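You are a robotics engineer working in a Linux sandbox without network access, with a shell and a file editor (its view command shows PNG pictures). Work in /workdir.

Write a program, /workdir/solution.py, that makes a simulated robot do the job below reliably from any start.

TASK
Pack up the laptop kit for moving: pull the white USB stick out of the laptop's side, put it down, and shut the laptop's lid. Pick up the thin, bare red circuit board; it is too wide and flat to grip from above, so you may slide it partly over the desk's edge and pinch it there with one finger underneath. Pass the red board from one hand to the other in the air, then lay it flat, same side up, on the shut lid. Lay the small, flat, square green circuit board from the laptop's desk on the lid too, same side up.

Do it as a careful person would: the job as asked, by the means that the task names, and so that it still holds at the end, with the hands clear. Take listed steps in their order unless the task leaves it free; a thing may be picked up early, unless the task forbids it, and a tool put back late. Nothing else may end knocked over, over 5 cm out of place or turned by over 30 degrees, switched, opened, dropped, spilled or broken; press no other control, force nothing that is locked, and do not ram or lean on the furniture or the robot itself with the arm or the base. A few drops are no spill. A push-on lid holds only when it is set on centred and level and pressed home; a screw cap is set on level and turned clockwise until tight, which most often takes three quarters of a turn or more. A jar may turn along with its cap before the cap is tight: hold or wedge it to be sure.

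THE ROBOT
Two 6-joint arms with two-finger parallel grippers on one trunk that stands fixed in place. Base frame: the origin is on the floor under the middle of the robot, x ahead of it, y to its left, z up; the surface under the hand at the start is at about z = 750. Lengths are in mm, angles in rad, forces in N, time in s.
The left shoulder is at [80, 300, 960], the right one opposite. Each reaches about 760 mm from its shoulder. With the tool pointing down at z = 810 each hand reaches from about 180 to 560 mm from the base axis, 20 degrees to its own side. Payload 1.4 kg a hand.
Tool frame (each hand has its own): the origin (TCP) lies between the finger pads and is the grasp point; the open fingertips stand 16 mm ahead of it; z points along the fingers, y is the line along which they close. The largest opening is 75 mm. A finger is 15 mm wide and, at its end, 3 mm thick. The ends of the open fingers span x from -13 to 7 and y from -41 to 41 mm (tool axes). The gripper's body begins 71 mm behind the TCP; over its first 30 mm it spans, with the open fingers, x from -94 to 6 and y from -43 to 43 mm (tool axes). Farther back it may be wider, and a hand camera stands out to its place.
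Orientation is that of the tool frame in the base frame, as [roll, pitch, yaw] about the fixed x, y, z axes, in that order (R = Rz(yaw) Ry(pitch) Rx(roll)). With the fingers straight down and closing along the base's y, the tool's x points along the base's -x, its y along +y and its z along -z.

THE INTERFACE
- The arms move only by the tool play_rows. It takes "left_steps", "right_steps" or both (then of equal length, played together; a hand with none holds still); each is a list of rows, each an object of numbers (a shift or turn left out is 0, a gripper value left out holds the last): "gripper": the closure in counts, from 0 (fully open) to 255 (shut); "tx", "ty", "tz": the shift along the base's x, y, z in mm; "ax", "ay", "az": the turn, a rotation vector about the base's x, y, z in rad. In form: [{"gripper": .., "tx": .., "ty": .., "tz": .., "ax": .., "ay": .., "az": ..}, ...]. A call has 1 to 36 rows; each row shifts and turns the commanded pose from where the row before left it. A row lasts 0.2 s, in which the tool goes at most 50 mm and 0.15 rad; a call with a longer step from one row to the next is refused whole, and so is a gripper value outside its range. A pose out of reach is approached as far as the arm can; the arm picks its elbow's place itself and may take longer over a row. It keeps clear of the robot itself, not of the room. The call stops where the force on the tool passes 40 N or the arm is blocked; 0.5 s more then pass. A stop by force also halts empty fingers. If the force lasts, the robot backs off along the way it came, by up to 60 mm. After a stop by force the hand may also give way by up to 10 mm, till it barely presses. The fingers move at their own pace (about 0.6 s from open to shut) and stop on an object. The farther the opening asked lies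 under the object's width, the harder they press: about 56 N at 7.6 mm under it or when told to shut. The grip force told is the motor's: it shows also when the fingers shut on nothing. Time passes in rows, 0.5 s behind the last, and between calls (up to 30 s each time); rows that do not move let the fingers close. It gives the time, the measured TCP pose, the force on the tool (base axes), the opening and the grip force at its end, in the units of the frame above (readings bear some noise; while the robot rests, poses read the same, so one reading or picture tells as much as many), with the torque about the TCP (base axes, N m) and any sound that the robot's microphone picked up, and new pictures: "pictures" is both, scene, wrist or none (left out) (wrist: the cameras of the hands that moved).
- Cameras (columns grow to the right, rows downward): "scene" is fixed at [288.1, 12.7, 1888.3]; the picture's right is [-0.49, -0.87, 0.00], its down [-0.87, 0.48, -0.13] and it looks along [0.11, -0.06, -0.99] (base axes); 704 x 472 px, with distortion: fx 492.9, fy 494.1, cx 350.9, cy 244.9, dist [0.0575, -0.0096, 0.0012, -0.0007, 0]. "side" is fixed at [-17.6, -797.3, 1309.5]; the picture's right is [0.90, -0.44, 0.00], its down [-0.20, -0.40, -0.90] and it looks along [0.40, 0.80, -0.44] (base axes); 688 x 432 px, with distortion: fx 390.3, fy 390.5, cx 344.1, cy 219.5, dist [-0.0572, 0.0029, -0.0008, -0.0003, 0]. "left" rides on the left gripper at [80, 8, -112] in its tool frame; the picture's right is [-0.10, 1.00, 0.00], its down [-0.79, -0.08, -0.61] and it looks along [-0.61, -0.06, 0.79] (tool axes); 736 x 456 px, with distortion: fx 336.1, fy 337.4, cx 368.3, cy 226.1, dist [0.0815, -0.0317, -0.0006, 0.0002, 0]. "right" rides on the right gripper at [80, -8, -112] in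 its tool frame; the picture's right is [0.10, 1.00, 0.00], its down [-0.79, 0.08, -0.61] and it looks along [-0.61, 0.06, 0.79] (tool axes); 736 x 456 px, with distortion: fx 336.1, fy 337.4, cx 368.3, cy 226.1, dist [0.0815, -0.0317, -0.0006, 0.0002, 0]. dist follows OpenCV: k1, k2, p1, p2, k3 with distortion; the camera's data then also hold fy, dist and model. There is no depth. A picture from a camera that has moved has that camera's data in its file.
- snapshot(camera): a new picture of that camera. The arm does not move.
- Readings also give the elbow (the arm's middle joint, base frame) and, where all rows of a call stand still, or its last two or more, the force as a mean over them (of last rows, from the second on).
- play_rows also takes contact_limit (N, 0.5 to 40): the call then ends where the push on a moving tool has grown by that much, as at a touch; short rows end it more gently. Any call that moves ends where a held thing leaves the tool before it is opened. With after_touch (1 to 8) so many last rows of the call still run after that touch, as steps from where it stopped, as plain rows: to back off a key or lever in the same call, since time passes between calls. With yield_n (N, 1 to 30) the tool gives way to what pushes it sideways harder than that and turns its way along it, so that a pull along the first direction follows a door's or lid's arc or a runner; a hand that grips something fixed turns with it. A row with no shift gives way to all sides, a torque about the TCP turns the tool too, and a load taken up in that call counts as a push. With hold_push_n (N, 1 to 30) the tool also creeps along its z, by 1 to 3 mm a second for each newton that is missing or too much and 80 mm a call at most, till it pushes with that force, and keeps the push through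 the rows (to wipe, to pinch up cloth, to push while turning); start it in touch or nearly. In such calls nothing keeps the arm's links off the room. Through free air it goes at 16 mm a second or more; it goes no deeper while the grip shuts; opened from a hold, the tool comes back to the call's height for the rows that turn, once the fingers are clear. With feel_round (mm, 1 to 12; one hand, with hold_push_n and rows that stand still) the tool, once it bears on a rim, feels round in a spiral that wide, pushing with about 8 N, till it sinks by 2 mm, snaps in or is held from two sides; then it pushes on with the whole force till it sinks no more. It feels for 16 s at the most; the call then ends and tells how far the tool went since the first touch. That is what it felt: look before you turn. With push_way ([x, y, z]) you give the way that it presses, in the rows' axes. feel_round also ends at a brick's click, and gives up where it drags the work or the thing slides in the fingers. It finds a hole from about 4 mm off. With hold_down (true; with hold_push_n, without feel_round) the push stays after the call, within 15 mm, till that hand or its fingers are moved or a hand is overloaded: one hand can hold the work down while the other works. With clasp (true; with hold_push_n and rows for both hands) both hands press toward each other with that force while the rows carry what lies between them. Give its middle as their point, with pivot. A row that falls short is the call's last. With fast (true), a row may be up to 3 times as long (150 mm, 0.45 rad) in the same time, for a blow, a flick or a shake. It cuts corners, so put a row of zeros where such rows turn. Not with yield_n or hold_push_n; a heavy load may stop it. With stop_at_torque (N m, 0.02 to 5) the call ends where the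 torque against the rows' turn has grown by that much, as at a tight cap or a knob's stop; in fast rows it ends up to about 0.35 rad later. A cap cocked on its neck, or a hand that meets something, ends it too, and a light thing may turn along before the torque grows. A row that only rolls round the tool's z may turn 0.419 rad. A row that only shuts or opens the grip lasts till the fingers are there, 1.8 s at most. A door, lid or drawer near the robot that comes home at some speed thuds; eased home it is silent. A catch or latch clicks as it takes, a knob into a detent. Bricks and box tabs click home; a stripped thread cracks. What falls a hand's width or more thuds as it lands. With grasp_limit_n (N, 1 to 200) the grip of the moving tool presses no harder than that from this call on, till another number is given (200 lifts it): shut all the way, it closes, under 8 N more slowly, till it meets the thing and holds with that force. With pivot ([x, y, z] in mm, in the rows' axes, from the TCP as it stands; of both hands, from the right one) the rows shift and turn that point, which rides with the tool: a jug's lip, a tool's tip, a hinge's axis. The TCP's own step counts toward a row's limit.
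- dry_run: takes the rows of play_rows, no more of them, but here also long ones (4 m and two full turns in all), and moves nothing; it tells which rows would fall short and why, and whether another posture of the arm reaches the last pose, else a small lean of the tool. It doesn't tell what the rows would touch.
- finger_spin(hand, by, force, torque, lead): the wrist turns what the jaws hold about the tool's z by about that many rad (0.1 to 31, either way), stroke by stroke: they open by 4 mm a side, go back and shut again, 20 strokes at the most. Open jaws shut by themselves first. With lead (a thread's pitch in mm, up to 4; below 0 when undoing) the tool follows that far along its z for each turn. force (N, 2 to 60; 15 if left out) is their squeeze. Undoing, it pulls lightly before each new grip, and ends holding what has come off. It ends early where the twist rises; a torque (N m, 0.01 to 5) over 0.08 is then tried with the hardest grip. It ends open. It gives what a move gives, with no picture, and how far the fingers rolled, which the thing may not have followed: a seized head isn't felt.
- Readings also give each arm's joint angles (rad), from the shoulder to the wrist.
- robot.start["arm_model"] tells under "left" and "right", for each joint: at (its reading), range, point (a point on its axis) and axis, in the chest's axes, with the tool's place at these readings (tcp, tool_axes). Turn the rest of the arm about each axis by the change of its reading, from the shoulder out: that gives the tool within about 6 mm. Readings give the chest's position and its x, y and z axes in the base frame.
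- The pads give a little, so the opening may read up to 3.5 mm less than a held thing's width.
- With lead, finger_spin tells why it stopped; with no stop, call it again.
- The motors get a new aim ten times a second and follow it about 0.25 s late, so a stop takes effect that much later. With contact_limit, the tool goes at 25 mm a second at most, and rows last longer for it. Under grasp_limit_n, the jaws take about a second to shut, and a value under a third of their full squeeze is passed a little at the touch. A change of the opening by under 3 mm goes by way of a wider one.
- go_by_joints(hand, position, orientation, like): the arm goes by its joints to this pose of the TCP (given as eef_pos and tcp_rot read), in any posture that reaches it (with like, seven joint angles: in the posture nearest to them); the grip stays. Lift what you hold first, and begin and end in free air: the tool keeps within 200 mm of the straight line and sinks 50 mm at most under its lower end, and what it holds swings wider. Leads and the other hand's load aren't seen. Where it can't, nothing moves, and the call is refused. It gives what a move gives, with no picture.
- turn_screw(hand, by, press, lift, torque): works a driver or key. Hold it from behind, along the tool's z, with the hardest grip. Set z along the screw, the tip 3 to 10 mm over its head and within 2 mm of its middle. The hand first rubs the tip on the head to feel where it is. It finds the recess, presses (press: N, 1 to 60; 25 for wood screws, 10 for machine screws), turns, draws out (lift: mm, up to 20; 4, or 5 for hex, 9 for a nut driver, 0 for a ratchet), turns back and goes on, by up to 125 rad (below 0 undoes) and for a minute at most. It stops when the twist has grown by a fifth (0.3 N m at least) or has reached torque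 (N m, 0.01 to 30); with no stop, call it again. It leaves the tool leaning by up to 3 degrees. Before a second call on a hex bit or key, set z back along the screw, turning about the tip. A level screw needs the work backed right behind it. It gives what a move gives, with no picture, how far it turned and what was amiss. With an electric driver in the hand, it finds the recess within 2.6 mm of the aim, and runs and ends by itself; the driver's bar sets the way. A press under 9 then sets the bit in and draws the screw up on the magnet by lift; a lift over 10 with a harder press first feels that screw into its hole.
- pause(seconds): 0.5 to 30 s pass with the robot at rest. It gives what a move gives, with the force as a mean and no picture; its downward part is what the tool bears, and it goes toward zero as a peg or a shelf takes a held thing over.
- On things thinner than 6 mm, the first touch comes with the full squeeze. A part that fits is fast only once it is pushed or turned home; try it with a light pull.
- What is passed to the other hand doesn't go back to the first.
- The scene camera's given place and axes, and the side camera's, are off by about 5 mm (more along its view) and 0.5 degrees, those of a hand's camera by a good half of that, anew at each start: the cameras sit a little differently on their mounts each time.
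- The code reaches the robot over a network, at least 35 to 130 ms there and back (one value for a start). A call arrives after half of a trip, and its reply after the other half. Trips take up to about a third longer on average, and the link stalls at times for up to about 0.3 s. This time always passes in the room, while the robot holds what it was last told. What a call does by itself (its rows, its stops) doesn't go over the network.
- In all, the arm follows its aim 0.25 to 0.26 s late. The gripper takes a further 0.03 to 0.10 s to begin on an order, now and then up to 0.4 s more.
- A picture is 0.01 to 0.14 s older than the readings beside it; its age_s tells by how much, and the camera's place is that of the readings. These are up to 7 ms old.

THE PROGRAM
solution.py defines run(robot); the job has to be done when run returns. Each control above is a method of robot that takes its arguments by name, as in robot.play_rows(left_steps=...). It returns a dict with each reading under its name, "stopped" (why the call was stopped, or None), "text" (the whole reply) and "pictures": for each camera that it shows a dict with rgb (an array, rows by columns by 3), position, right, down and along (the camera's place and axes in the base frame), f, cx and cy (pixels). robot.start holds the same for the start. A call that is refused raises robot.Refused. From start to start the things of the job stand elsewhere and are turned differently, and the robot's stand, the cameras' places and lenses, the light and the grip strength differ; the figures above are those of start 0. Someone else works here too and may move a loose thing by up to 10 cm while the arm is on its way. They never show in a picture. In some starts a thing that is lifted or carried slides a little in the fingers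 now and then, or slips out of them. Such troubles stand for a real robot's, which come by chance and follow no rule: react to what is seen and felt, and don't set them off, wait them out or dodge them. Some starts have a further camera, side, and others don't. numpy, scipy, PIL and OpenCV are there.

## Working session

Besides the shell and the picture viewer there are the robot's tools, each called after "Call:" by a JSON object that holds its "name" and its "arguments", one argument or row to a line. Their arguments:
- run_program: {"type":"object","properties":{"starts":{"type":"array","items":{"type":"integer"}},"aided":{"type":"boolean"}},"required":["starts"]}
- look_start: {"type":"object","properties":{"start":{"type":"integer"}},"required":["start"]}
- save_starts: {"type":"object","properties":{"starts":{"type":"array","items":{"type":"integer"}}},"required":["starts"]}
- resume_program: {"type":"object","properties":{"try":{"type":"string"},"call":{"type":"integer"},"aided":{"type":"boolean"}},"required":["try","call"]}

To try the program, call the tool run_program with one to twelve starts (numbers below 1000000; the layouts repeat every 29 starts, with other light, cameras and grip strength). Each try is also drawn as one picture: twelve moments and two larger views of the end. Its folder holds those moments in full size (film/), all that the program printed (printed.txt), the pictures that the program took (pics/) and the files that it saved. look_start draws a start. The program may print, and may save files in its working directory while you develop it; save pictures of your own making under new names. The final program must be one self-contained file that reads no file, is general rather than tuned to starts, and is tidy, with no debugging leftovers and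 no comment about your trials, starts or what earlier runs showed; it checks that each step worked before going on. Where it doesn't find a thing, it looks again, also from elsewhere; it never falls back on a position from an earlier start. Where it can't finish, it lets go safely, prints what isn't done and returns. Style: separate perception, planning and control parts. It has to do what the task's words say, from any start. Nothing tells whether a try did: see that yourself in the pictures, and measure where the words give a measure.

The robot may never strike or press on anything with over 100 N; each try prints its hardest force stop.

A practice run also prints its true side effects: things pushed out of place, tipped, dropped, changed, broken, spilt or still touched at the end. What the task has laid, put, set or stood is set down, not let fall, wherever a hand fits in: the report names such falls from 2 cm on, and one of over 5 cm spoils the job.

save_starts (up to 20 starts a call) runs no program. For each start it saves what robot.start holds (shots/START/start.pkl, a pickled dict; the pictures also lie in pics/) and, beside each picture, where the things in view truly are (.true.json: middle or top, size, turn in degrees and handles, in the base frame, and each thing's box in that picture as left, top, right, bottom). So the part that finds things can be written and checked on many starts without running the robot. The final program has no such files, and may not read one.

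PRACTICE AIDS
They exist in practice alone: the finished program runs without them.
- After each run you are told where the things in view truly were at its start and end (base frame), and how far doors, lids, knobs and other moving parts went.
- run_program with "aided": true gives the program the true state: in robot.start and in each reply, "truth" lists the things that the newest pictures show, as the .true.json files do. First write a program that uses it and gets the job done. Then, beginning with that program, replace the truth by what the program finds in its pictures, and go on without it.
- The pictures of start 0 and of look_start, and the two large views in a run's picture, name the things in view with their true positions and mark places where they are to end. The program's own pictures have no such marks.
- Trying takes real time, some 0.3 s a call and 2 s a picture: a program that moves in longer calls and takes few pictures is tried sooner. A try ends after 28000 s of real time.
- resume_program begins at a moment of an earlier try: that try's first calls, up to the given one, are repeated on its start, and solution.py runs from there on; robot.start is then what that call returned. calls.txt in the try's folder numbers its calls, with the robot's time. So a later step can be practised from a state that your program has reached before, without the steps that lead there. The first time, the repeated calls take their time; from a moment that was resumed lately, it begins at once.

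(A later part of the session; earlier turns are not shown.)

```bash
cd /workdir && cat src/a_head.py src/b_see.py
```

```text
"""Pack up the laptop kit: unplug the stick, shut the lid, lay both boards on it.

Lengths are in mm and angles in rad; poses are 4 x 4 matrices in the base frame.
The parts are: geometry, perception, arm model, planning, control and the job.
"""
import copy
import itertools

import cv2
import numpy as np
from scipy.optimize import least_squares
from scipy.spatial.distance import cdist
from scipy.spatial.transform import Rotation

# The things' own measures. A flat thing's frame lies in the middle of its top
# face, with x along the first of its two lengths. The laptop's frame lies in
# the middle of its keyboard, with x toward the hinge and y toward its left side.
KEYBOARD = (114.0, 341.0)
DECK_HEIGHT, DECK_FRONT, DECK_BACK, LAPTOP_WIDTH = 22.5, -137.0, 120.0, 358.0
HINGE = (112.6, 0.0, 2.5)
LID_LENGTH, LID_THICKNESS, LID_STOP = 250.0, 8.0, np.radians(109)
STICK, STICK_THICKNESS, PORT_DEPTH = (60.0, 24.0), 9.0, 7.5
BOARD_SIZES = {"red": (100.0, 70.0), "green": (60.0, 44.0)}
BOARD_THICKNESS = 4.6

# The robot's own measures.
NOMINAL_DESK = 750.0
FULL_GAP = 75.0
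FINGERTIP = np.array([5.8, 39.0, 15.2])
SIDE_SIGN = {"left": 1, "right": -1}


class Trouble(Exception):
    """A step cannot be done."""


# ======================================================================
# Geometry
# ======================================================================

X, Y, Z = np.eye(3)
DOWN = np.diag([-1.0, 1.0, -1.0])


def unit(vector):
    vector = np.asarray(vector, float)
    return vector / np.linalg.norm(vector, axis=-1, keepdims=True)


def turn(vector):
    """The matrix of a rotation vector."""
    return cv2.Rodrigues(np.asarray(vector, float))[0]


def turn_vector(matrix):
    return Rotation.from_matrix(matrix).as_rotvec()


def pose(position=(0, 0, 0), axes=np.eye(3)):
    result = np.eye(4)
    result[:3, :3], result[:3, 3] = axes, position
    return result


def flat_pose(x, y, z, yaw):
    return pose((x, y, z), turn(yaw * Z))


def yaw_of(frame):
    return np.arctan2(frame[1, 0], frame[0, 0])


def inverse(frame):
    return pose(-frame[:3, :3].T @ frame[:3, 3], frame[:3, :3].T)


def place(frame, points):
    """Points of a frame, given in its parent."""
    return np.asarray(points, float) @ frame[:3, :3].T + frame[:3, 3]


def shifted(frame, shift):
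    return pose(shift) @ frame


def nudged(frame, change):
    """A frame shifted and turned about its own origin by six numbers."""
    return pose(frame[:3, 3] + change[:3], turn(change[3:]) @ frame[:3, :3])


def pivoted(frame, point, vector):
    """A frame turned about one of its own points, by a rotation vector in its own axes."""
    return frame @ pose(point, turn(vector)) @ pose(-np.asarray(point, float))


def difference(start, end):
    """The six numbers that nudge one frame into another."""
    return np.r_[end[:3, 3] - start[:3, 3], turn_vector(end[:3, :3] @ start[:3, :3].T)]


def wrap(angle, period=2 * np.pi):
    return (angle + period / 2) % period - period / 2


def corners(size):
    """A rectangle's corners in its own frame, counter-clockwise."""
    return np.array([[1, 1, 0], [-1, 1, 0], [-1, -1, 0], [1, -1, 0]]) * np.r_[size, 0] / 2


def grid_points(xs, ys):
    return np.stack(np.meshgrid(xs, ys, [0.0], indexing="ij"), -1)[:, :, 0]


# ======================================================================
# Perception
# ======================================================================

class View:
    """A picture, the best known pose of its camera, and the pixels that show the room."""

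    def __init__(self, picture, frame=None):
        self.rgb = np.asarray(picture["rgb"])[:, :, :3].astype(np.float32)
        self.lens = np.array([[picture["f"], 0, picture["cx"]],
                              [0, picture.get("fy", picture["f"]), picture["cy"]], [0, 0, 1.0]])
        self.distortion = np.array(picture.get("dist", np.zeros(5)), float)
        self.frame = self.given_frame(picture) if frame is None else frame
        self.clear = np.ones(self.rgb.shape[:2], np.float32)

    @staticmethod
    def given_frame(picture):
        left, _, right = np.linalg.svd(np.array([picture[k] for k in ("right", "down", "along")]).T)
        return pose(picture["position"], left @ right)

    def project(self, points):
        """The pixels of points; those outside the lens's field go far off the picture."""
        local = place(inverse(self.frame), points)
        depth = np.maximum(local[..., 2], 1e-3)
        x, y = local[..., 0] / depth, local[..., 1] / depth
        k1, k2, p1, p2, k3 = self.distortion
        r2 = np.minimum(x * x + y * y, 2.0)
        gain = 1 + r2 * (k1 + r2 * (k2 + r2 * k3))
        u = x * gain + 2 * p1 * x * y + p2 * (r2 + 2 * x * x)
        v = y * gain + p1 * (r2 + 2 * y * y) + 2 * p2 * x * y
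        pixels = np.stack([u, v], -1) * np.diag(self.lens)[:2] + self.lens[:2, 2]
        return np.where((r2 < 2.0)[..., None], pixels, -1e4)

    def bearings(self, pixels):
        """Unit rays through pixels, in the camera's own frame."""
        flat = cv2.undistortPointsIter(np.asarray(pixels, float).reshape(-1, 1, 2), self.lens,
                                       self.distortion, None, None, (3, 20, 1e-8)).reshape(-1, 2)
        return unit(np.c_[flat, np.ones(len(flat))])

    def pixels_per_mm(self, point):
        return self.lens[0, 0] / np.linalg.norm(point - self.frame[:3, 3])

    def hide(self, points):
        """Mark the pixels that show the hull of some points."""
        pixels = self.project(points)
        hull = cv2.convexHull(pixels[pixels.min(1) > -1000].astype(np.int32))
        cv2.fillConvexPoly(self.clear, hull, 0.0)
        cv2.polylines(self.clear, [hull], True, 0.0, 13)

    @staticmethod
    def sample(image, pixels):
        pixels = pixels.astype(np.float32)
        return cv2.remap(image, pixels[..., 0], pixels[..., 1], cv2.INTER_LINEAR)

    def colours(self):
        """Smoothed red, green and blue, with the colour cast of the light taken out."""
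        smooth = cv2.GaussianBlur(self.rgb, (0, 0), 0.8)
        pixels = smooth[::4, ::4].reshape(-1, 3)
        level = pixels.mean(1)
        pale = (np.ptp(pixels, axis=1) < 0.22 * level) & (level > 90) & (pixels.max(1) < 250)
        white = np.ones(3)
        if pale.sum() > 300:
            white = np.median(pixels[pale & (level >= np.percentile(level[pale], 60))], 0)
        return cv2.split(smooth * (white.mean() / white).astype(np.float32))


def ramp(value, low, high):
    return np.clip((value - low) / (high - low), 0, 1)


def redness(view):
    red, green, blue = view.colours()
    return ramp((red - np.maximum(green, blue)) / (red + 20), 0.08, 0.22)


def greenness(view):
    red, green, blue = view.colours()
    return ramp(green - red, 6, 18) * ramp(green - blue, -18, -6)


def keyboard_blue(view):
    red, green, blue = view.colours()
    return ramp(blue - red, 10, 22) * ramp(green / (blue + 1), 0.42, 0.55) * ramp(green, 45, 70)


def paleness(view, around):
    """How much lighter than the desk round a level frame each pixel is."""
    light = sum(view.colours())
    pixels = view.project(place(around, grid_points(*[np.arange(-60, 61, 5.0)] * 2)))
    seen = view.sample(light, pixels)[view.sample(view.clear, pixels) > 0.99]
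    if not len(seen):
        return 0 * light
    return ramp(light / np.median(seen[seen >= 0.55 * seen.max()]), 0.9, 1.15).astype(np.float32)


def search_rectangle(view, likeness, size, plane, reach, yaws, step=2.0):
    """The place in a plane where a rectangle of this likeness fits best, and how well (0 to 1).

    The search covers +-reach round the plane's origin.
    """
    border = 8.0
    half = int((np.hypot(*size) / 2 + border) / step) + 1
    counts = [int(r / step) for r in reach]
    grid = grid_points(*[np.arange(-n - half, n + half + 1) * step for n in counts])
    pixels = view.project(place(plane, grid))
    seen = view.sample(view.clear, pixels)
    like = view.sample(likeness, pixels) * seen
    u, v = np.mgrid[-half:half + 1, -half:half + 1] * step
    best = (plane, -1.0)
    for yaw in yaws:
        out = np.maximum(abs(u * np.cos(yaw) + v * np.sin(yaw)) - size[0] / 2,
                         abs(v * np.cos(yaw) - u * np.sin(yaw)) - size[1] / 2)
        inside, ring = out < 0, (out >= 0) & (out < border)
        kernel = ((inside * 1.0 - ring) / inside.sum()).astype(np.float32)
        fit = cv2.matchTemplate(like - 0.25 * seen, kernel, cv2.TM_CCORR)
        i, j = np.unravel_index(fit.argmax(), fit.shape)
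        if fit[i, j] > best[1]:
            best = (plane @ flat_pose((i - counts[0]) * step, (j - counts[1]) * step, 0, yaw), fit[i, j])
    return best


def edge_points(view, start, end, outward, span, likeness=None, count=24):
    """Pixels of the edge that runs within span pixels of a line between two points.

    With a likeness the edge is where that falls off outward, else where the colour changes most.
    """
    along = start + np.linspace(0.05, 0.95, count)[:, None] * (end - start)
    middle = view.project(along)
    tangent = view.project(along + 0.01 * (end - start)) - middle
    normal = tangent[:, ::-1] * [1, -1] / (np.linalg.norm(tangent, axis=1, keepdims=True) + 1e-9)
    normal *= np.sign(((view.project(along + outward) - middle) * normal).sum(1))[:, None]
    offsets = np.arange(-span - 1.5, span + 1.6, 0.5)
    pixels = middle[:, None] + normal[:, None] * offsets[None, :, None]
    sideways = normal[:, None, ::-1] * [1, -1]
    image = view.rgb if likeness is None else likeness
    profile = np.mean([view.sample(image, pixels + k * sideways) for k in (-2, -1, 0, 1, 2)], 0)
    if likeness is None:
        slope = np.linalg.norm(profile[:, 4:] - profile[:, :-4], axis=2) / 120
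    else:
        slope = cv2.blur(profile, (9, 1))
        slope = 3 * (slope[:, :-4] - slope[:, 4:])
    seen = cv2.erode(view.sample(view.clear, pixels), np.ones((1, 9)))[:, 2:-2] > 0.99
    slope = np.where(seen, slope, 0)
    rows, peak = np.arange(count), slope[:, 1:-1].argmax(1) + 1
    before, top, after = (slope[rows, peak + k] for k in (-1, 0, 1))
    good = (top > 0.2) & (top >= np.maximum(before, after)) & (np.minimum(before, after) > 0)
    fine = 0.25 * (before - after) / np.minimum(before - 2 * top + after, -1e-6)
    return (middle + normal * (offsets[peak + 2] + fine)[:, None])[good]


def outline_rays(view, frame, size, span, likeness=None):
    """For each side of a rectangle, the camera's rays to its edge."""
    points = corners(size)
    rays = []
    for start, end in zip(points, np.roll(points, -1, 0)):
        pixels = edge_points(view, place(frame, start), place(frame, end),
                             frame[:3, :3] @ unit(start + end), span, likeness)
        rays.append(view.bearings(pixels) if len(pixels) else np.zeros((0, 3)))
    return rays


def outline_misses(in_camera, size, rays):
    """For each side, the angles by which its rays miss a rectangle (positive outside)."""
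    points = place(in_camera, corners(size))
    normals = unit(np.cross(points, np.roll(points, -1, 0)))
    return [side @ normal for side, normal in zip(rays, normals)]


class Outline:
    """A rectangle fitted to its edges in one picture."""

    def __init__(self, view, likeness, size, guess, freedom, spans=(10, 5)):
        """freedom holds how far each of the six numbers of the pose may lie from the guess."""
        self.size, self.frame, self.rays = size, guess, []
        focal, to_camera, change = view.lens[0, 0], inverse(view.frame), np.zeros(6)

        def misses(change):
            frame = to_camera @ nudged(guess, change * freedom)
            return np.concatenate(outline_misses(frame, size, self.rays)) * focal

        for span, image in [(span, likeness) for span in spans] + [(3, None), (2, None)]:
            self.rays = outline_rays(view, self.frame, size, span, image)
            scale = 0.2 * span
            change = least_squares(lambda c: np.r_[scale * np.arcsinh(misses(c) / scale), 0.7 * c],
                                   change, loss="soft_l1", f_scale=scale, max_nfev=15).x
            self.frame = nudged(guess, change * freedom)
        self.in_camera = to_camera @ self.frame
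        self.rays = [side[abs(miss) * focal < 0.9] for side, miss
                     in zip(self.rays, outline_misses(self.in_camera, size, self.rays))]
        self.support = np.array([len(side) for side in self.rays])

    def sides_seen(self, points=6):
        return int((self.support >= points).sum())

    def outweighs(self, earlier):
        """Whether to believe this outline rather than an earlier one of the same thing."""
        return (earlier is None or self.support.sum() >= earlier.support.sum()
                or np.linalg.norm(self.frame[:3, 3] - earlier.frame[:3, 3]) > 15)


def find_keyboard(view, guess, reach, yaw_range, freedom):
    """The keyboard's outline near a guess, or None."""
    likeness = keyboard_blue(view)
    yaws = np.arange(-yaw_range, yaw_range + 0.01, 0.05)
    rough, fit = search_rectangle(view, likeness, KEYBOARD, guess, reach, yaws, 3.0)
    if fit < 0.12:
        return None
    outline = Outline(view, likeness, KEYBOARD, rough, np.array(freedom), (25, 14, 6))
    return outline if outline.sides_seen(4) >= 3 else None


def finger_silhouette(views):
    """Where the open fingers are in a hand camera: they alone stay dark in all its pictures."""
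    return cv2.GaussianBlur(np.max([view.rgb.max(2) for view in views], 0), (0, 0), 0.5)


def find_fingertip(brightest, near):
    """The pixel of the end of a finger that points up in the picture, or None."""
    zoom, half = 4, 24
    left, top = np.round(near).astype(int) - half
    patch = cv2.resize(brightest[top:top + 2 * half + 12, left:left + 2 * half], None,
                       fx=zoom, fy=zoom, interpolation=cv2.INTER_CUBIC)
    dark = np.percentile(patch, 4)
    level = np.percentile(patch, 60)
    for _ in range(2):
        _, labels = cv2.connectedComponents((patch < (dark + level) / 2).astype(np.uint8))
        at_foot = labels[-1][labels[-1] > 0]
        if not len(at_foot):
            return None
        rows, columns = np.nonzero(labels == np.bincount(at_foot).argmax())
        first = rows.min()
        if first < 4 * zoom or level < dark + 30:
            return None
        middle = columns[rows < first + 3 * zoom].mean()
        level = np.median(patch[first - 4 * zoom:first - 2 * zoom,
                                max(int(middle) - 3 * zoom, 0):int(middle) + 3 * zoom])
    return np.array([left, top]) + (np.array([middle, first]) + 0.5) / zoom - 0.5


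def find_stick(view, guess, reach, yaw_range):
    """The frame of the white stick's body near a guess, or None."""
    likeness = paleness(view, guess)
    rough, fit = search_rectangle(view, likeness, STICK, guess, reach,
                                  np.arange(-yaw_range, yaw_range + 0.01, 0.1), 1.0)
    return rough if fit > 0.35 else None


BOARD_LIKENESS = {"red": redness, "green": greenness}
ON_A_LEVEL = np.array([4, 4, 0.15, 0.002, 0.002, 0.08])
IN_THE_AIR = np.array([4, 4, 4, 0.05, 0.05, 0.08])


def find_board(view, colour, plane, reach, freedom=ON_A_LEVEL):
    """The outline of a board that lies in or near a plane, within reach of its origin, or None."""
    size, likeness = BOARD_SIZES[colour], BOARD_LIKENESS[colour](view)
    rough, fit = search_rectangle(view, likeness, size, plane, reach, np.radians(range(-90, 90, 5)), 2.5)
    if fit < 0.3:
        return None
    scale = view.pixels_per_mm(rough[:3, 3])
    outline = Outline(view, likeness, size, rough, freedom, (max(6 * scale, 4), max(2.5 * scale, 3)))
    return outline if outline.sides_seen() >= 3 and outline.support.sum() >= 40 else None


def find_desk_edge(view, height, x_range, y_range):
    """A frame on the desk's front edge, with x pointing onto the desk, or None.

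    The edge is the farthest long straight line across the area at which the colour changes.
    """
    step, middle = 0.5, np.mean(y_range)
    xs, ys = np.arange(*x_range, step), np.arange(*y_range, 4.0)
    lines = []
    for slope in np.arange(-0.15, 0.151, 0.005):
        points = grid_points(xs, ys) + height * Z + (slope * (ys - middle))[:, None] * X
        pixels = view.project(points)
        colours, seen = view.sample(view.rgb, pixels), view.sample(view.clear, pixels) > 0.99
        seen = seen[6:] & seen[:-6]
        change = np.minimum(np.linalg.norm(colours[6:] - colours[:-6], axis=2), 200) * seen
        covered = (change > 30).sum(1) > np.maximum(0.55 * seen.sum(1), 20)
        lines.append((covered * change.sum(1), slope))
    strength = np.array([line for line, _ in lines])
    found = np.flatnonzero(strength.max(0))
    if not len(found):
        return None
    strength[:, :max(found[-1] - 10, 0)] = 0
    best, at = np.unravel_index(strength.argmax(), strength.shape)
    return flat_pose(xs[at + 3], middle, height, -np.arctan(lines[best][1]))


def find_clutter(views, points):
    """For a grid of points on the desk: which are seen to be bare, and which to be covered."""
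    bare, seen = np.zeros((2,) + points.shape[:2], bool)
    for view in views:
        pixels = view.project(points)
        colours = view.sample(cv2.merge(view.colours()), pixels)
        clear = view.sample(view.clear, pixels) > 0.99
        if clear.any():
            light = colours.max(2)
            plain = (light > 0.45 * np.percentile(light[clear], 70)) & (np.ptp(colours, axis=2) < 0.22 * light)
            bare |= clear & plain
            seen |= clear
    return bare, seen & ~bare
```

```bash
cd /workdir && cat src/c_arm.py src/d_plan.py
```

```text
# ======================================================================
# Arm model and its calibration
# ======================================================================

JOINTS = [0, 1, 3, 4, 5, 6]
LINK_MASSES = np.array([0.0, 1.47, 0.98, 0.47, 0.4, 0.6])
JOINT_GIVE = np.radians([0, 0.05, 0.1, 0.12, 0.05, 0])
JOINT_PLAY = np.radians([0, 0, 0, 0.14, 0.08, 0.1])
JOINT_NOISE = np.radians([0.2, 0.06, 0.06, 0.1, 0.1, 0.1])
# How far the joints' zeros (6), the camera's mount (6), the joints' give (3) and the
# tool's place at the home readings (3) may be off.
ERROR_SPREAD = np.r_[np.radians([0.6, 0.7, 0.7, 4, 2.5, 2.5]), [3.0] * 3, [0.005] * 3,
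                     [0.4] * 3, [2.5] * 3]


class ArmModel:
    """An arm's kinematics, with the errors that lie between its readings and its true pose."""

    def __init__(self, start, side):
        model = start["arm_model"][side]
        chest = pose(start["chest position"], np.array(start["chest axes"], float).T)
        self.home = np.array(model["at"])[JOINTS]
        self.limits = np.array(model["range"])[JOINTS].T
        self.points = place(chest, np.array(model["point"])[JOINTS])
        self.axes = unit(np.array(model["axis"])[JOINTS] @ chest[:3, :3].T)
        left, _, right = np.linalg.svd(np.array(model["tool_axes"]).T)
        self.home_tool = chest @ pose(model["tcp"], left @ right)
        read = pose(start[side + "_eef_pos"],
                    Rotation.from_euler("xyz", start[side + "_tcp_rot"]).as_matrix())
        self.given_mount = inverse(read) @ View.given_frame(start["pictures"][side])
        p = self.points
        self.mass_centres = np.array([p[0], (p[1] + p[2]) / 2, (p[2] + p[3]) / 2, p[4],
                                      p[5] + 30 * Z, p[5] - 50 * Z])
        self.home_torques = self.gravity_torques(self.home)
        self.set_errors(np.zeros(len(ERROR_SPREAD)))

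    def set_errors(self, errors):
        self.errors = errors
        at_home = self.read_pose(self.home + self.slip(self.home_torques))
        self.shift = self.home_tool[:3, 3] - at_home[:3, 3] + errors[15:]
        self.mount = nudged(self.given_mount, errors[6:12])

    def links(self, joints):
        """How each link has moved from its place at the home readings."""
        frame, frames = np.eye(4), []
        for point, axis, angle in zip(self.points, self.axes, joints - self.home):
            rotation = turn(axis * angle)
            frame = frame @ pose(point - rotation @ point, rotation)
            frames.append(frame)
        return np.array(frames)

    def hinges(self, links):
        """A point on each joint's axis, and that axis."""
        return (np.einsum("nij,nj->ni", links[:, :3, :3], self.points) + links[:, :3, 3],
                np.einsum("nij,nj->ni", links[:, :3, :3], self.axes))

    def gravity_torques(self, joints):
        links = self.links(joints)
        points, axes = self.hinges(links)
        centres = np.einsum("nij,nj->ni", links[:, :3, :3], self.mass_centres) + links[:, :3, 3]
        beyond = np.cumsum(LINK_MASSES[::-1])[::-1, None]
        levers = np.cumsum((LINK_MASSES[:, None] * centres)[::-1], 0)[::-1] - beyond * points
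        return (np.cross(levers / 1000, -9.81 * Z) * axes).sum(1)

    def slip(self, torques):
        """True joint angles less their readings."""
        give = JOINT_GIVE * (1 + np.r_[0, self.errors[12:15], 0, 0])
        return self.errors[:6] + give * torques + JOINT_PLAY * np.tanh(torques / 0.05)

    def true_joints(self, readings):
        return readings + self.slip(self.gravity_torques(readings))

    def readings_for(self, joints):
        return joints - self.slip(self.gravity_torques(joints - self.errors[:6]))

    def read_pose(self, readings):
        """The tool's pose as the robot itself reckons it."""
        return self.links(readings)[-1] @ self.home_tool

    def tool(self, joints):
        return shifted(self.read_pose(joints), self.shift)

    def solve(self, target, seed):
        """The joint angles near a seed that bring the tool to a pose, or None."""
        joints, weights = np.array(seed, float), np.array([1, 1, 1, 200, 200, 200.0])
        target = shifted(target, -self.shift)
        for _ in range(40):
            links = self.links(joints)
            tool = links[-1] @ self.home_tool
            miss = difference(tool, target) * weights
            if np.linalg.norm(miss) < 0.05:
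                return joints
            points, axes = self.hinges(links)
            slopes = np.c_[np.cross(axes, tool[:3, 3] - points), axes].T * weights[:, None]
            step = np.linalg.solve(slopes.T @ slopes + 20 * np.eye(6), slopes.T @ miss)
            joints = np.clip(joints + step * min(1, 0.5 / (abs(step).max() + 1e-9)),
                             *(self.limits + self.errors[:6]))
        return None


class Calibration:
    """Fits both arms' errors and the keyboard's place to what the hand cameras saw."""

    def __init__(self, models, keyboard):
        self.models, self.first_keyboard, self.keyboard = models, keyboard, keyboard
        self.sightings, self.fingertips = [], []
        self.values = np.zeros(len(models) * len(ERROR_SPREAD) + 4)

    def add_keyboard(self, side, readings, rays):
        """Keep a sighting, weighted for the noise of the pixels and the play of the joints."""
        model = self.models[side]
        joints = model.true_joints(readings)
        misses = self.keyboard_misses(model, joints, rays)
        shakes = [self.keyboard_misses(model, joints + shake, rays) - misses for shake in np.diag(JOINT_NOISE)]
        sides = np.repeat(np.arange(4), [len(side) for side in rays])
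        spread = (0.0015 ** 2 * np.eye(len(misses)) + 0.001 ** 2 * (sides[:, None] == sides)
                  + np.transpose(shakes) @ shakes)
        self.sightings.append((model, readings, model.gravity_torques(readings), rays,
                               np.linalg.inv(np.linalg.cholesky(spread))))

    def count(self, side):
        return sum(model is self.models[side] for model, *_ in self.sightings)

    def add_fingertip(self, side, point, ray):
        self.fingertips.append((self.models[side], point, ray))

    def keyboard_misses(self, model, joints, rays):
        camera = model.tool(joints) @ model.mount
        return np.concatenate(outline_misses(inverse(camera) @ self.keyboard, KEYBOARD, rays))

    def sighting_misses(self, model, readings, torques, rays, weights):
        return weights @ self.keyboard_misses(model, readings + model.slip(torques), rays)

    def apply(self, values):
        for model, errors in zip(self.models.values(), values[:-4].reshape(len(self.models), -1)):
            model.set_errors(errors * ERROR_SPREAD)
        self.keyboard = nudged(self.first_keyboard, np.r_[values[-4:-1] * [12, 12, 4], 0, 0, values[-1] * 0.015])

    def misses(self, values):
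        self.apply(values)
        parts = [values]
        parts += [self.sighting_misses(*sighting) for sighting in self.sightings]
        for model, point, ray in self.fingertips:
            parts.append((unit(place(inverse(model.mount), point)) - ray) / 0.0015)
        return np.concatenate(parts)

    def fit(self):
        self.values = least_squares(self.misses, self.values, loss="soft_l1", f_scale=3.0, max_nfev=12).x
        self.apply(self.values)

    def strays(self):
        """For each sighting, its misses as a multiple of those to be expected."""
        return np.array([np.sqrt(np.mean(self.sighting_misses(*sighting) ** 2)) for sighting in self.sightings])

    def fit_without_strays(self):
        self.fit()
        while len(self.sightings) > 1 and self.strays().max() > 1.2:
            del self.sightings[self.strays().argmax()]
            self.fit()


# ======================================================================
# Planning: clearances and routes
# ======================================================================

STRAIGHTEST_ELBOW = 0.95


class Box:
    def __init__(self, low, high, frame=np.eye(4)):
        low, high = np.array(low, float), np.array(high, float)
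        self.to_box, self.half = inverse(frame @ pose((low + high) / 2)), (high - low) / 2

    def distance(self, points):
        out = abs(place(self.to_box, points)) - self.half
        return np.linalg.norm(np.maximum(out, 0), axis=-1) + np.minimum(out.max(-1), 0)


CROSSBAR = Box((-110, -420, 785), (170, 420, 850))
POST = Box((-110, -50, 850), (-10, 50, 1900))


def ball_row(start, end, radius, spacing=20):
    """Balls (x, y, z, radius) along a line."""
    start, end = np.array(start, float), np.array(end, float)
    points = np.linspace(start, end, int(np.linalg.norm(end - start) / spacing) + 2)
    return np.c_[points, np.full(len(points), radius)]


def finger_balls(gap):
    """Both wedge-shaped fingers, in the tool's frame."""
    rows = []
    for sign in (-1, 1):
        for z, reach, thick in ((13, -8, 3), (2, -18, 7), (-12, -33, 11), (-26, -50, 15),
                                (-40, -68, 19), (-54, -88, 24), (-64, -90, 24)):
            for y in (gap / 2 + 1.5, gap / 2 + thick - 1.5):
                rows.append(ball_row((5.5, sign * y, z), (reach, sign * y, z), 1.5))
    return np.vstack(rows)


def palm_balls(side):
    """The gripper's body and its camera, in the tool's frame."""
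    lens = (80, 8 * SIDE_SIGN[side], -112)
    return np.vstack([ball_row((-8, y, -85), (-80, y, -85), 15) for y in (-29, 0, 29)]
                     + [ball_row((-44, 0, -110), (-44, 0, -175), 32), ball_row((0, 0, -120), lens, 12),
                        ball_row(lens, np.add(lens, (10, 0, -12)), 19)])


def board_balls(colour, frame):
    """A board's rim."""
    points = place(frame, corners(BOARD_SIZES[colour]) - BOARD_THICKNESS / 2 * Z)
    return np.vstack([ball_row(a, b, BOARD_THICKNESS / 2) for a, b in zip(points, np.roll(points, 1, 0))])


def board_box(colour, frame):
    half = corners(BOARD_SIZES[colour])[0]
    return Box(-half - BOARD_THICKNESS * Z, half + BOARD_THICKNESS * Z, frame)


def moved_balls(frame, balls):
    return np.c_[place(frame, balls[:, :3]), balls[:, 3]]


class Body:
    """An arm with its hand and what that holds, as balls."""

    def __init__(self, model, side):
        self.model, self.palm, p = model, palm_balls(side), model.points
        self.link_balls = {1: ball_row((p[1] + p[2]) / 2, p[2], 42, 40),
                           2: ball_row(p[2] + (30, 0, 52), p[3], 36, 40),
                           3: np.vstack([ball_row(p[3], p[4], 34), ball_row(p[4], p[4] + 45 * X, 30)])}
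        self.load = np.zeros((0, 4))
        self.set_gap(FULL_GAP)

    def set_gap(self, gap):
        self.fingers = finger_balls(gap)

    def opened(self, gap):
        """The same arm with another opening of its fingers."""
        body = copy.copy(self)
        body.set_gap(gap)
        return body

    def hand(self):
        """The hand and its load, in the tool's frame."""
        return np.vstack([self.palm, self.fingers, self.load])

    def balls(self, joints):
        links = self.model.links(joints)
        parts = [moved_balls(links[k], balls) for k, balls in self.link_balls.items()]
        parts.append(moved_balls(links[-1] @ self.model.home_tool, self.hand()))
        return np.vstack(parts) + np.r_[self.model.shift, 0]


def clearance(balls, boxes, others=None):
    """The least distance from some balls to boxes and to other balls."""
    least = min([(box.distance(balls[:, :3]) - balls[:, 3]).min() for box in boxes], default=np.inf)
    if others is not None:
        least = min(least, (cdist(balls[:, :3], others[:, :3]) - balls[:, 3:] - others[:, 3]).min())
    return least


def joint_room(model, joints):
    """How far a posture is from the joints' ends and from a stretched elbow."""
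    both = np.array([joints, joints - model.errors[:6]])
    return min((both - model.limits[0]).min(), (model.limits[1] - both).min(),
               joints[2] - STRAIGHTEST_ELBOW)


def posture_for(model, target):
    """The joint angles for a pose of the tool, or None."""
    toward = target[:3, 3] - 170 * target[:3, 2] - 44 * target[:3, 0] - model.points[0]
    seed = np.r_[np.arctan2(toward[1], toward[0]) * model.axes[0, 2], model.home[1:]]
    seed[5] += difference(model.tool(seed), target)[3:] @ model.hinges(model.links(seed))[1][5]
    return model.solve(target, np.clip(seed, *model.limits))


def comfort(body, tools, boxes, others=None, enough=25.0, least=-np.inf):
    """The least room that an arm has along some poses, with its joints' room counted as mm too.

    The reckoning stops as soon as the room is known to be no more than least.
    """
    model, room, joints = body.model, enough, None
    for tool in tools:
        if room <= least:
            break
        joints = posture_for(model, tool) if joints is None else model.solve(tool, joints)
        if joints is None:
            return -np.inf
        room = min(room, 10 + 150 * joint_room(model, joints), clearance(body.balls(joints), boxes, others))
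    return room


def best_of(options, score, what):
    """The option with the highest score, the earliest of equals; that score must be above zero."""
    scores = [score(option) for option in options]
    if not scores or max(scores) <= 0:
        raise Trouble(f"there is no room to {what}")
    return options[int(np.argmax(scores))]


def joint_line(start, end, step=0.05):
    return np.linspace(start, end, int(abs(end - start).max() / step) + 2)[1:]


def straight_line(model, joints, targets, step=8.0):
    """Postures that take the tool through poses along straight lines, or None."""
    path, here = [], model.tool(joints)
    for target in targets:
        change = difference(here, target)
        count = int(max(np.linalg.norm(change[:3]), 150 * np.linalg.norm(change[3:])) / step) + 1
        for k in range(1, count + 1):
            joints = model.solve(nudged(here, change * k / count), joints)
            if joints is None:
                return None
            path.append(joints)
        here = target
    return path


def find_route(body, start, goal, boxes, others, margin=25.0):
    """Postures from one to another that keep clear of everything, or None."""
    model = body.model

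    def room(joints):
        return clearance(body.balls(joints), boxes, others)

    ends = [(joints, model.tool(joints)[:3, 3], min(room(joints), margin) - 2) for joints in (start, goal)]

    def free(path):
        for joints in path[::-1]:
            here = model.tool(joints)[:3, 3]
            if room(joints) < min([margin] + [least + 0.12 * np.linalg.norm(here - there)
                                              for _, there, least in ends]):
                return False
        return True

    def raised(joints):
        for shift in (0 * Z, 50 * Z, 110 * Z, 130 * Z - 50 * X, 190 * Z):
            path = straight_line(model, joints, [shifted(model.tool(joints), shift)], 15.0)
            if path is not None and free(path):
                yield path

    ups, downs = list(raised(start)), list(raised(goal))
    pairs = sorted(itertools.product(ups, downs), key=lambda pair: len(pair[0]) + len(pair[1]))
    for up, down in pairs:
        across = list(joint_line(up[-1], down[-1]))
        if free(across):
            return up + across + down[::-1] + [goal]
    random = np.random.default_rng(0)
    for attempt in range(150 if pairs else 0):
        up, down = pairs[attempt % len(pairs)]
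        via = (up[-1] + down[-1]) / 2 + [0, -0.3, 0, 0, 0, 0] + random.normal(0, 0.15 + 0.003 * attempt, 6)
        if joint_room(model, via) > 0.05 and room(via) > margin:
            across = list(joint_line(up[-1], via)) + list(joint_line(via, down[-1]))
            if free(across):
                return up + across + down[::-1] + [goal]
    return None
```

```bash
cd /workdir && cat src/e_grips.py src/f_control.py
```

```text
# ======================================================================
# Planning: the desk, and where the hands go on it
# ======================================================================

OVERHANG = 36.0
PINCH_GAP = 40.0
HANDOVER_DEPTH = 9.0
# The giving hand's heading, dip and roll.
HANDOVER_ATTITUDES = np.radians([(105, 25, -12), (110, 33, -12), (100, 25, -24), (100, 33, -24),
                                 (110, 42, -20), (88, 33, -34)])
CARRY_ROOM = 14.0


class Desk:
    """What is known of the desk and the things on it."""

    def __init__(self, keyboard):
        self.keyboard = keyboard
        self.lid_angles = [LID_STOP]
        self.edge = None
        self.boards = {}
        self.clutter = []
        self.bare_points, self.bare_room = np.zeros((0, 3)), np.zeros(0)

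    def height(self):
        return self.keyboard[2, 3] - DECK_HEIGHT

    def at_port(self, out):
        """The frame of a stick's body in the middle of the laptop's left side, drawn out this far."""
        return self.keyboard @ flat_pose((DECK_FRONT + DECK_BACK) / 2, LAPTOP_WIDTH / 2 + 5 + STICK[0] / 2 + out,
                                         -PORT_DEPTH, np.pi / 2)

    def drawn_out(self, stick):
        return place(inverse(self.at_port(0)), stick[:3, 3])[0]

    def lid_frame(self, angle):
        return self.keyboard @ pose(HINGE, turn(angle * Y))

    def lid_box(self, angle):
        return Box((-LID_LENGTH, -LAPTOP_WIDTH / 2, 0), (5, LAPTOP_WIDTH / 2, LID_THICKNESS),
                   self.lid_frame(angle))

    def on_lid(self, x=0.0, y=0.0):
        """The frame of a board that lies on the shut lid, this far from its middle."""
        return self.lid_frame(0) @ pose((x - LID_LENGTH / 2, y, LID_THICKNESS + BOARD_THICKNESS))

    def on_desk(self, x, y):
        return flat_pose(x, y, self.height() + BOARD_THICKNESS, 0)

    def inside_lid(self, points):
        """How far points are from the shut lid's rim, seen from above; below 0 outside."""
        local = place(inverse(self.on_lid()), points)[..., :2]
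        return ((LID_LENGTH / 2, LAPTOP_WIDTH / 2) - abs(local)).min(-1)

    def inside_edge(self, points):
        return place(inverse(self.edge), points)[..., 0]

    def support_under(self, points):
        return np.where(self.inside_lid(points) > 0, self.on_lid()[2, 3] - BOARD_THICKNESS, self.height())

    def is_laid(self, colour):
        """Whether a board lies on the lid with all its corners."""
        return self.inside_lid(place(self.boards[colour], corners(BOARD_SIZES[colour]))).min() > 5

    def overhanging(self, y):
        """The frame of the red board when it sticks out over the desk's edge."""
        along = (y - self.edge[1, 3]) / self.edge[1, 1]
        return self.edge @ pose((BOARD_SIZES["red"][0] / 2 - OVERHANG, along, BOARD_THICKNESS))

    def top(self):
        edge = flat_pose(190, 0, self.height(), 0) if self.edge is None else self.edge
        return Box((0, -1500, -100), (1500, 1500, 0), edge)

    def laptop(self):
        base = Box((DECK_FRONT, -LAPTOP_WIDTH / 2, -DECK_HEIGHT), (DECK_BACK, LAPTOP_WIDTH / 2, 0), self.keyboard)
        return [base] + [self.lid_box(angle) for angle in self.lid_angles]

    def board_boxes(self, but=None):
        return [board_box(colour, frame) for colour, frame in self.boards.items() if colour != but]

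    def tall_things(self):
        return [CROSSBAR, POST] + self.clutter

    def around(self, colour, board):
        """What a hand must keep clear of while it holds a board that lies in this frame."""
        beside = self.inside_lid(board[:3, 3]) < 0
        return self.tall_things() + self.board_boxes(colour) + (self.laptop() if beside else [])

    def below(self, colour):
        """What a board must be carried over."""
        return [self.top()] + self.laptop() + self.clutter + self.board_boxes(colour)

    def everything(self):
        return [CROSSBAR, POST] + self.below(None)

    def map_things(self, points, bare, covered):
        """Keep the bare places of a grid, and take wide unknown things to be as high as a mouse."""
        step = points[1, 0, 0] - points[0, 0, 0]
        on_desk = self.inside_edge(points) > 0
        known = np.min([box.distance(points) - 45 for box in self.laptop()]
                       + [box.distance(points) - 12 for box in self.board_boxes()], 0) < 0
        room = step * cv2.distanceTransform(np.pad(bare & on_desk, 1).astype(np.uint8), cv2.DIST_L2, 5)[1:-1, 1:-1]
        self.bare_points, self.bare_room = points[room > 0], room[room > 0]
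        wide = cv2.morphologyEx((covered & on_desk & ~known).astype(np.uint8), cv2.MORPH_OPEN,
                                np.ones((int(20 / step),) * 2))
        count, labels = cv2.connectedComponents(wide)
        self.clutter = [Box(points[labels == k].min(0), points[labels == k].max(0) + 42 * Z)
                        for k in range(1, count)]


def stick_grip(stick):
    """The tool over the stick's outer end, with its camera toward the laptop."""
    return stick @ pose((13, 0, FINGERTIP[2] - STICK_THICKNESS - 2.5), DOWN)


def lid_hook(desk, angle, radius):
    """The left tool's pose whose shut fingers reach round the lid's side and lie against its back."""
    lid, box, fingers = desk.lid_frame(angle), desk.lid_box(angle), finger_balls(0)
    dip = np.interp(angle, np.radians([30, 100]), np.radians([75, 5]))
    axes = desk.keyboard[:3, :3] @ turn(np.radians(41) * Z) @ turn((dip - np.pi / 2) * X) @ DOWN
    tool = pose(place(lid, (-radius, LAPTOP_WIDTH / 2 - 32, 90)), axes)
    for _ in range(20):
        tool = shifted(tool, -clearance(moved_balls(tool, fingers), [box]) * lid[:3, 2])
    return tool


def plan_lid(body, desk):
    """The poses that bring the fingers from beside the open lid to behind it, and those that shut it."""
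    def poses(radius):
        arc = [lid_hook(desk, angle, radius) for angle in np.linspace(LID_STOP, 0, 23)]
        behind = shifted(arc[0], 12 * desk.lid_frame(LID_STOP)[:3, 2])
        return [behind @ pose(-95 * Z), behind] + arc

    best = best_of([poses(radius) for radius in (185, 170, 155)],
                   lambda path: comfort(body, path, desk.tall_things(), enough=12), "shut the lid")
    return best[:2], best[2:]


def aligned(board, like):
    """A board's frame, or the same turned by half a turn, whichever is nearer to another frame."""
    return board if board[:3, 0] @ like[:3, 0] > 0 else board @ flat_pose(0, 0, 0, np.pi)


class EdgeGrip:
    """A way to hold a board from above, with a finger at each of two opposite edges."""

    def __init__(self, colour, quarters=0, lean=0.0, along=0.0, depth=BOARD_THICKNESS + 0.5):
        """The tips reach this deep below the top face, this far along the edges from their middle."""
        self.width, self.depth, self.lean = BOARD_SIZES[colour][1 - quarters % 2], depth, lean
        self.opening = min(self.width + 20, FULL_GAP)
        self.side = -1 if quarters == 2 else 1
        upright = flat_pose(along, 0, FINGERTIP[2] - depth + 7 * abs(np.sin(lean)), quarters * np.pi / 2) @ pose(axes=DOWN)
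        self.on_board = pivoted(upright, FINGERTIP[2] * Z, lean * Y)

    def tool(self, board):
        return board @ self.on_board

    def approach(self, board):
        """The poses that bring the open fingers round the board.

        Where it is nearly as wide as their opening, the hand leans: one finger comes down well
        beside the board and slides up against it, and as the hand then straightens, the other
        finger has all the spare room to itself.
        """
        grip, spare, up = self.tool(board), (self.opening - self.width) / 2, (self.depth + 9) * board[:3, 2]
        if spare > 6:
            return [shifted(grip, up), grip]
        side = self.side
        tip, lean = (0, side * self.opening / 2, FINGERTIP[2]), side * (self.depth + 7) / self.opening * X

        def at(outside, lean):
            return pivoted(grip @ pose(side * (outside - spare) * Y), tip, lean)

        return [shifted(at(8, lean), up), at(8, lean), at(-4, lean), at(-6, 0 * lean)]


def edge_grips(colour, leans):
    return [EdgeGrip(colour, quarters, lean) for lean in leans for quarters in (0, 2, 1, 3)
            if BOARD_SIZES[colour][1 - quarters % 2] < FULL_GAP]


def plan_pick(body, desk, colour):
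    """The edge grip with most room for a board where it lies."""
    board = desk.boards[colour]

    def score(grip):
        return comfort(body.opened(grip.opening), grip.approach(board), desk.around(colour, board), enough=20)

    return best_of(edge_grips(colour, (0.0, 0.2)), score, f"take the {colour} board")


def plan_lay(body, desk, colour, in_hand, places):
    """The frame, at one of these places, in which the hand can best lay the board that it holds."""
    def score(board):
        tool = board @ inverse(in_hand)
        room = min(comfort(body, [tool], desk.around(colour, board), enough=20),
                   clearance(board_balls(colour, board), desk.board_boxes(colour)))
        return room - abs(wrap(yaw_of(tool) - np.pi))

    options = [spot @ flat_pose(0, 0, 0, yaw) for spot in places for yaw in np.arange(8) * np.pi / 4]
    return best_of(options, score, f"lay the {colour} board")


def raised_clear(hand, tool, boxes):
    """A pose raised until the hand's balls pass over the boxes."""
    while clearance(moved_balls(tool, hand), boxes) < CARRY_ROOM:
        tool = shifted(tool, 2 * Z)
    return tool


def low_line(hand, start, end, boxes):
    """Poses that carry a hand's balls from one pose to another, no higher than the boxes need."""
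    change = difference(start, end)
    length = np.linalg.norm(change[:2])
    parts = np.linspace(0, 1, int(length / 12) + 4)
    tools = [nudged(start, change * part) for part in parts]
    lowest = min(start[2, 3], end[2, 3])
    heights = [raised_clear(hand, shifted(tool, (lowest - tool[2, 3]) * Z), boxes)[2, 3] for tool in tools]
    heights = (np.array(heights) - 0.7 * length * abs(parts - parts[:, None])).max(1)
    return [shifted(tool, (height - tool[2, 3]) * Z) for tool, height in zip(tools, heights)] + [end]


def slide_line(start, end):
    """A board's frames on its way over the desk; it turns in the middle part of the way."""
    change = difference(start, end)
    return [nudged(start, change * np.repeat([part, ramp(part, 0.1, 0.9)], 3)) for part in np.linspace(0, 1, 11)]


def level_tool(position, heading, dip):
    """The right tool pointing along a heading and a little downward, one finger above the other."""
    return pose(position, turn((heading - np.pi / 2) * Z) @ turn(-(dip + np.pi / 2) * X))


class Pinch:
    """The poses for pinching the overhanging board from its right side."""

    def __init__(self, desk, board, heading, dip):
        self.board, self.dip = aligned(board, desk.edge), dip
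        rim = place(inverse(desk.edge) @ self.board, (-30, -BOARD_SIZES["red"][1] / 2, -BOARD_THICKNESS / 2))
        point = place(desk.edge, (-20, rim[1] + 10, rim[2]))
        self.before = level_tool(point - 30 * desk.edge[:3, 1], heading, dip + 0.26)
        self.around = level_tool(point, heading, dip)
        self.lifted = shifted(self.around, 32 * Z)
        self.over_desk = shifted(self.around, 48 * Z + 60 * desk.edge[:3, 0])
        self.in_hand = inverse(level_tool(point, heading, 0)) @ self.board

    def room(self, body, desk):
        poses = [self.before, self.around, self.lifted, self.over_desk]
        body = body.opened(PINCH_GAP)
        return min(comfort(body, poses, desk.tall_things()), 15 + comfort(body, poses[:2], [desk.top()]))


def plan_pinch(body, desk, boards):
    """The flattest pinch with enough room, for any of these places of the board."""
    options = [Pinch(desk, board, heading, dip) for board in boards
               for dip in np.radians([16, 20, 24, 28, 33]) for heading in np.radians([90, 82, 74])]
    return best_of(options, lambda pinch: pinch.room(body, desk) - 12 * pinch.dip, "pinch the red board")


class Slide:
    """A way to bring the red board from where it lies to its place over the desk's edge."""

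    def __init__(self, start, goal):
        self.grip = EdgeGrip("red", lean=0.2)
        self.boards = slide_line(start, goal)
        self.turning = abs(difference(start, goal)[5])
        self.tools = [self.grip.tool(board) for board in self.boards]

    def swept(self):
        """The balls of the board and the fingers' ends along the way."""
        tips = finger_balls(FULL_GAP + 12)
        tips = tips[tips[:, 2] > -15]
        return np.vstack([board_balls("red", board) for board in self.boards]
                         + [moved_balls(tool, tips) for tool in self.tools])


def plan_slide(body, desk, goal):
    """Which way round to take the red board so that the hand can bring it to its goal."""
    board = desk.boards["red"]

    def score(slide):
        poses = slide.grip.approach(slide.boards[0]) + slide.tools
        return comfort(body.opened(FULL_GAP), poses, desk.tall_things()) - slide.turning

    options = [Slide(board @ flat_pose(0, 0, 0, yaw), goal) for yaw in (0, np.pi)]
    return best_of(options, score, "slide the red board")


def free_spot(desk, keep_off):
    """A bare place for the green board, near to where it lies and away from some balls."""
    points = desk.bare_points
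    if len(points):
        room = np.minimum(desk.bare_room, cdist(points[:, :2], keep_off[:, :2]).min(1) - 15)
        stretch = np.linalg.norm(points[:, :2] - (60, -300), axis=1)
        score = (np.minimum(room, 52) - 0.04 * np.linalg.norm(points - desk.boards["green"][:3, 3], axis=1)
                 - np.maximum(abs(stretch - 350) - 90, 0))
        if room[score.argmax()] > 38:
            return desk.on_desk(*points[score.argmax(), :2])
    raise Trouble("there is no bare place on the desk")


def plan_taking(taker, desk, board, giver_balls, giver_tool, least=-np.inf):
    """The taking hand's best grip on the red board, beside the giving fingers, and its room."""
    along = np.clip(place(inverse(board), giver_tool[:3, 3])[0] + 38, -20, 30)
    taker, best = taker.opened(FULL_GAP), (None, least)
    for quarters, lean in ((0, 0.25), (0, 0.0), (2, 0.0), (2, -0.2)):
        grip = EdgeGrip("red", quarters, lean, along, HANDOVER_DEPTH)
        poses = [grip.tool(board) @ pose(-50 * Z)] + grip.approach(board)[1::2]
        room = comfort(taker, poses, [CROSSBAR, POST] + desk.below("red"), giver_balls, enough=18, least=best[1])
        if room > best[1]:
            best = (grip, room)
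    return best


def plan_handover(giver, taker, desk, pinch):
    """The giving tool's pose, low over the desk, in which the other hand can take the board.

    The board slopes toward the other arm, which could not reach so far with its hand upright.
    """
    giver = giver.opened(30)
    hand = np.vstack([giver.hand(), board_balls("red", pinch.in_hand)])
    options = []
    for inside, y, (heading, dip, roll) in itertools.product((70, 95, 125), (-275, -245, -215), HANDOVER_ATTITUDES):
        tool = level_tool((0, 0, 0), heading, dip) @ flat_pose(0, 0, 0, roll)
        middle = place(desk.edge, (inside, y - desk.edge[1, 3], 30))
        options.append(raised_clear(hand, shifted(tool, middle - (tool @ pinch.in_hand)[:3, 3]), desk.below("red")))

    def score(tool):
        board = tool @ pinch.in_hand
        way = [nudged(pinch.over_desk, part * difference(pinch.over_desk, tool)) for part in (0.3, 0.6, 1)]
        room = comfort(giver, way + [tool @ pose(-50 * Z)], [CROSSBAR, POST], enough=30) - 12
        if room > 0:
            balls = giver.balls(posture_for(giver.model, tool))
            room = min(room, plan_taking(taker, desk, board, balls, tool, 0.0)[1])
        return room * board[2, 2] / (board[2, 3] - desk.height() + 40)

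    return best_of(options, score, "pass the board")


# ======================================================================
# Control
# ======================================================================

FRICTION_LAG = np.radians([0.09, 0.55, 0.44, 0.2, 0.3, 0.22])
ROW_LIMIT = 36
GRIP_FORCE = 35.0


def thinned(poses, step):
    """Poses along a path, one for each row, starting and ending gently."""
    changes = np.array([difference(a, b) for a, b in zip(poses, poses[1:])])
    lengths = np.maximum(np.linalg.norm(changes[:, :3], axis=1), 290 * np.linalg.norm(changes[:, 3:], axis=1))
    marks = np.r_[0, np.cumsum(lengths + 1e-9)]
    for count in itertools.count(1):
        ranks = np.arange(count)
        paces = np.minimum(0.4 + 0.3 * np.minimum(ranks, ranks[::-1]), 1.0)
        if paces.sum() * step >= marks[-1]:
            break
    places = np.interp(np.cumsum(paces) / paces.sum() * marks[-1], marks, np.arange(len(marks)))
    before = np.minimum(places.astype(int), len(changes) - 1)
    return [nudged(poses[k], changes[k] * (at - k)) for k, at in zip(before, places)]


class Arm:
    """Moves one arm in true poses, making up for its errors and its joints' friction."""

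    def __init__(self, robot, side):
        self.robot, self.side = robot, side
        self.model = ArmModel(robot.start, side)
        self.body = Body(self.model, side)
        self.partner, self.held, self.in_hand = None, None, None
        self.note(robot.start)
        self.forget_aim()

    def note(self, reply):
        self.reply = reply
        self.readings = np.array(reply[self.side + "_joint angles"], float)[JOINTS]
        self.gap = reply[self.side + "_finger_gap"]
        self.body.set_gap(self.gap)

    def forget_aim(self):
        """Take the arm's command to lie where the arm is, as it does after a stop."""
        self.aim, self.command = self.readings.copy(), self.readings.copy()
        self.heading, self.trim, self.command_known = np.zeros(6), np.zeros(6), False

    def fix_command(self):
        """In free air, put the command at a known place."""
        if not self.command_known:
            here, readings = self.model.read_pose(self.readings), self.readings
            self.note(self.robot.go_by_joints(
                hand=self.side, position=here[:3, 3].tolist(), like=np.insert(readings, 2, 0).tolist(),
                orientation=Rotation.from_matrix(here[:3, :3]).as_euler("xyz").tolist()))
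            self.aim, self.command, self.command_known = readings.copy(), readings.copy(), True

    def joints(self):
        return self.model.true_joints(self.readings)

    def aimed_joints(self):
        return self.model.true_joints(self.aim)

    def tool(self):
        return self.model.tool(self.joints())

    def aimed_tool(self):
        return self.model.tool(self.aimed_joints())

    def balls(self):
        return self.body.balls(self.joints())

    def play(self, rows, **options):
        for first in range(0, len(rows), ROW_LIMIT):
            self.note(self.robot.play_rows(**{self.side + "_steps": rows[first:first + ROW_LIMIT]}, **options))
            self.partner.note(self.reply)
            if self.reply["stopped"]:
                self.forget_aim()
                raise Trouble(f"the {self.side} hand was stopped: {self.reply['stopped']}")

    def play_commands(self, commands, step, **options):
        start = self.model.read_pose(self.command)
        poses = [start] + thinned([start] + [self.model.read_pose(c) for c in commands], step)
        self.command = commands[-1]
        self.play([dict(zip(("tx", "ty", "tz", "ax", "ay", "az"), difference(a, b).tolist()))
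                   for a, b in zip(poses, poses[1:])], **options)

    def follow(self, path, step=36.0, **options):
        """Go through postures, each joint's command leading it by what its friction holds back."""
        commands = []
        for joints in path:
            aim = self.model.readings_for(joints)
            self.heading = np.clip(self.heading + (aim - self.aim) / 0.001, -1, 1)
            self.aim = aim
            commands.append(aim + FRICTION_LAG * self.heading + self.trim)
        self.play_commands(commands, step, **options)

    def miss(self):
        """How far the tool is from its aim."""
        return difference(self.tool(), self.aimed_tool())

    def settle(self, tolerance=1.5):
        """In free air, approach the aim anew until the tool is there."""
        for _ in range(5):
            if np.linalg.norm(self.miss()[:3]) < tolerance:
                return
            error = np.clip(self.aim - self.readings, -0.02, 0.02)
            self.trim += 0.25 * error
            self.heading = np.clip(self.heading + error / 0.008, -1, 1)
            self.play_commands([self.aim + FRICTION_LAG * self.heading + self.trim], 30.0)

    def glide(self, *targets, step=20.0, **options):
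        """Take the tool through poses along straight lines."""
        path = straight_line(self.model, self.aimed_joints(), targets, min(step, 8.0))
        if path is None:
            raise Trouble(f"the {self.side} hand cannot reach its place")
        self.follow(path, step, **options)

    def route_to(self, target, boxes):
        """Postures that take the tool to a pose, clear of the boxes and the other arm, or None."""
        self.fix_command()
        goal = posture_for(self.model, target)
        if goal is None:
            return None
        return find_route(self.body, self.aimed_joints(), goal, boxes, self.partner.balls())

    def travel(self, target, boxes):
        route = self.route_to(target, boxes)
        if route is None:
            raise Trouble(f"there is no clear way for the {self.side} hand")
        self.follow(route)

    def set_gap(self, gap):
        self.play([{"gripper": float(np.clip(255 * (1 - gap / FULL_GAP), 0, 255))}], grasp_limit_n=GRIP_FORCE)

    def grip(self, name, width):
        """Close the fingers on a thing of this width, and check that they hold it."""
        self.set_gap(width - 10)
        self.held = (name, width)
        self.check_hold()

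    def holds(self):
        return self.held is not None and max(self.held[1] - 5, 2) < self.gap < self.held[1] + 3

    def check_hold(self):
        if not self.holds():
            raise Trouble(f"the {self.side} hand does not hold the {self.held[0]}")

    def release(self, gap=FULL_GAP):
        self.held, self.body.load = None, np.zeros((0, 4))
        self.set_gap(gap)

    def look(self):
        """The hand camera's view, without the hand's own parts."""
        self.play([{}], pictures="wrist")
        tool, fingers, roots = self.tool(), self.body.fingers[:, :3], finger_balls(FULL_GAP)[:, :3]
        view = View(self.reply["pictures"][self.side], tool @ self.model.mount)
        roots = roots[roots[:, 2] == roots[:, 2].min()]
        for part in (fingers[fingers[:, 1] > 0], fingers[fingers[:, 1] < 0], np.vstack([roots, roots - 35 * Z])):
            view.hide(place(tool, part))
        return view
```

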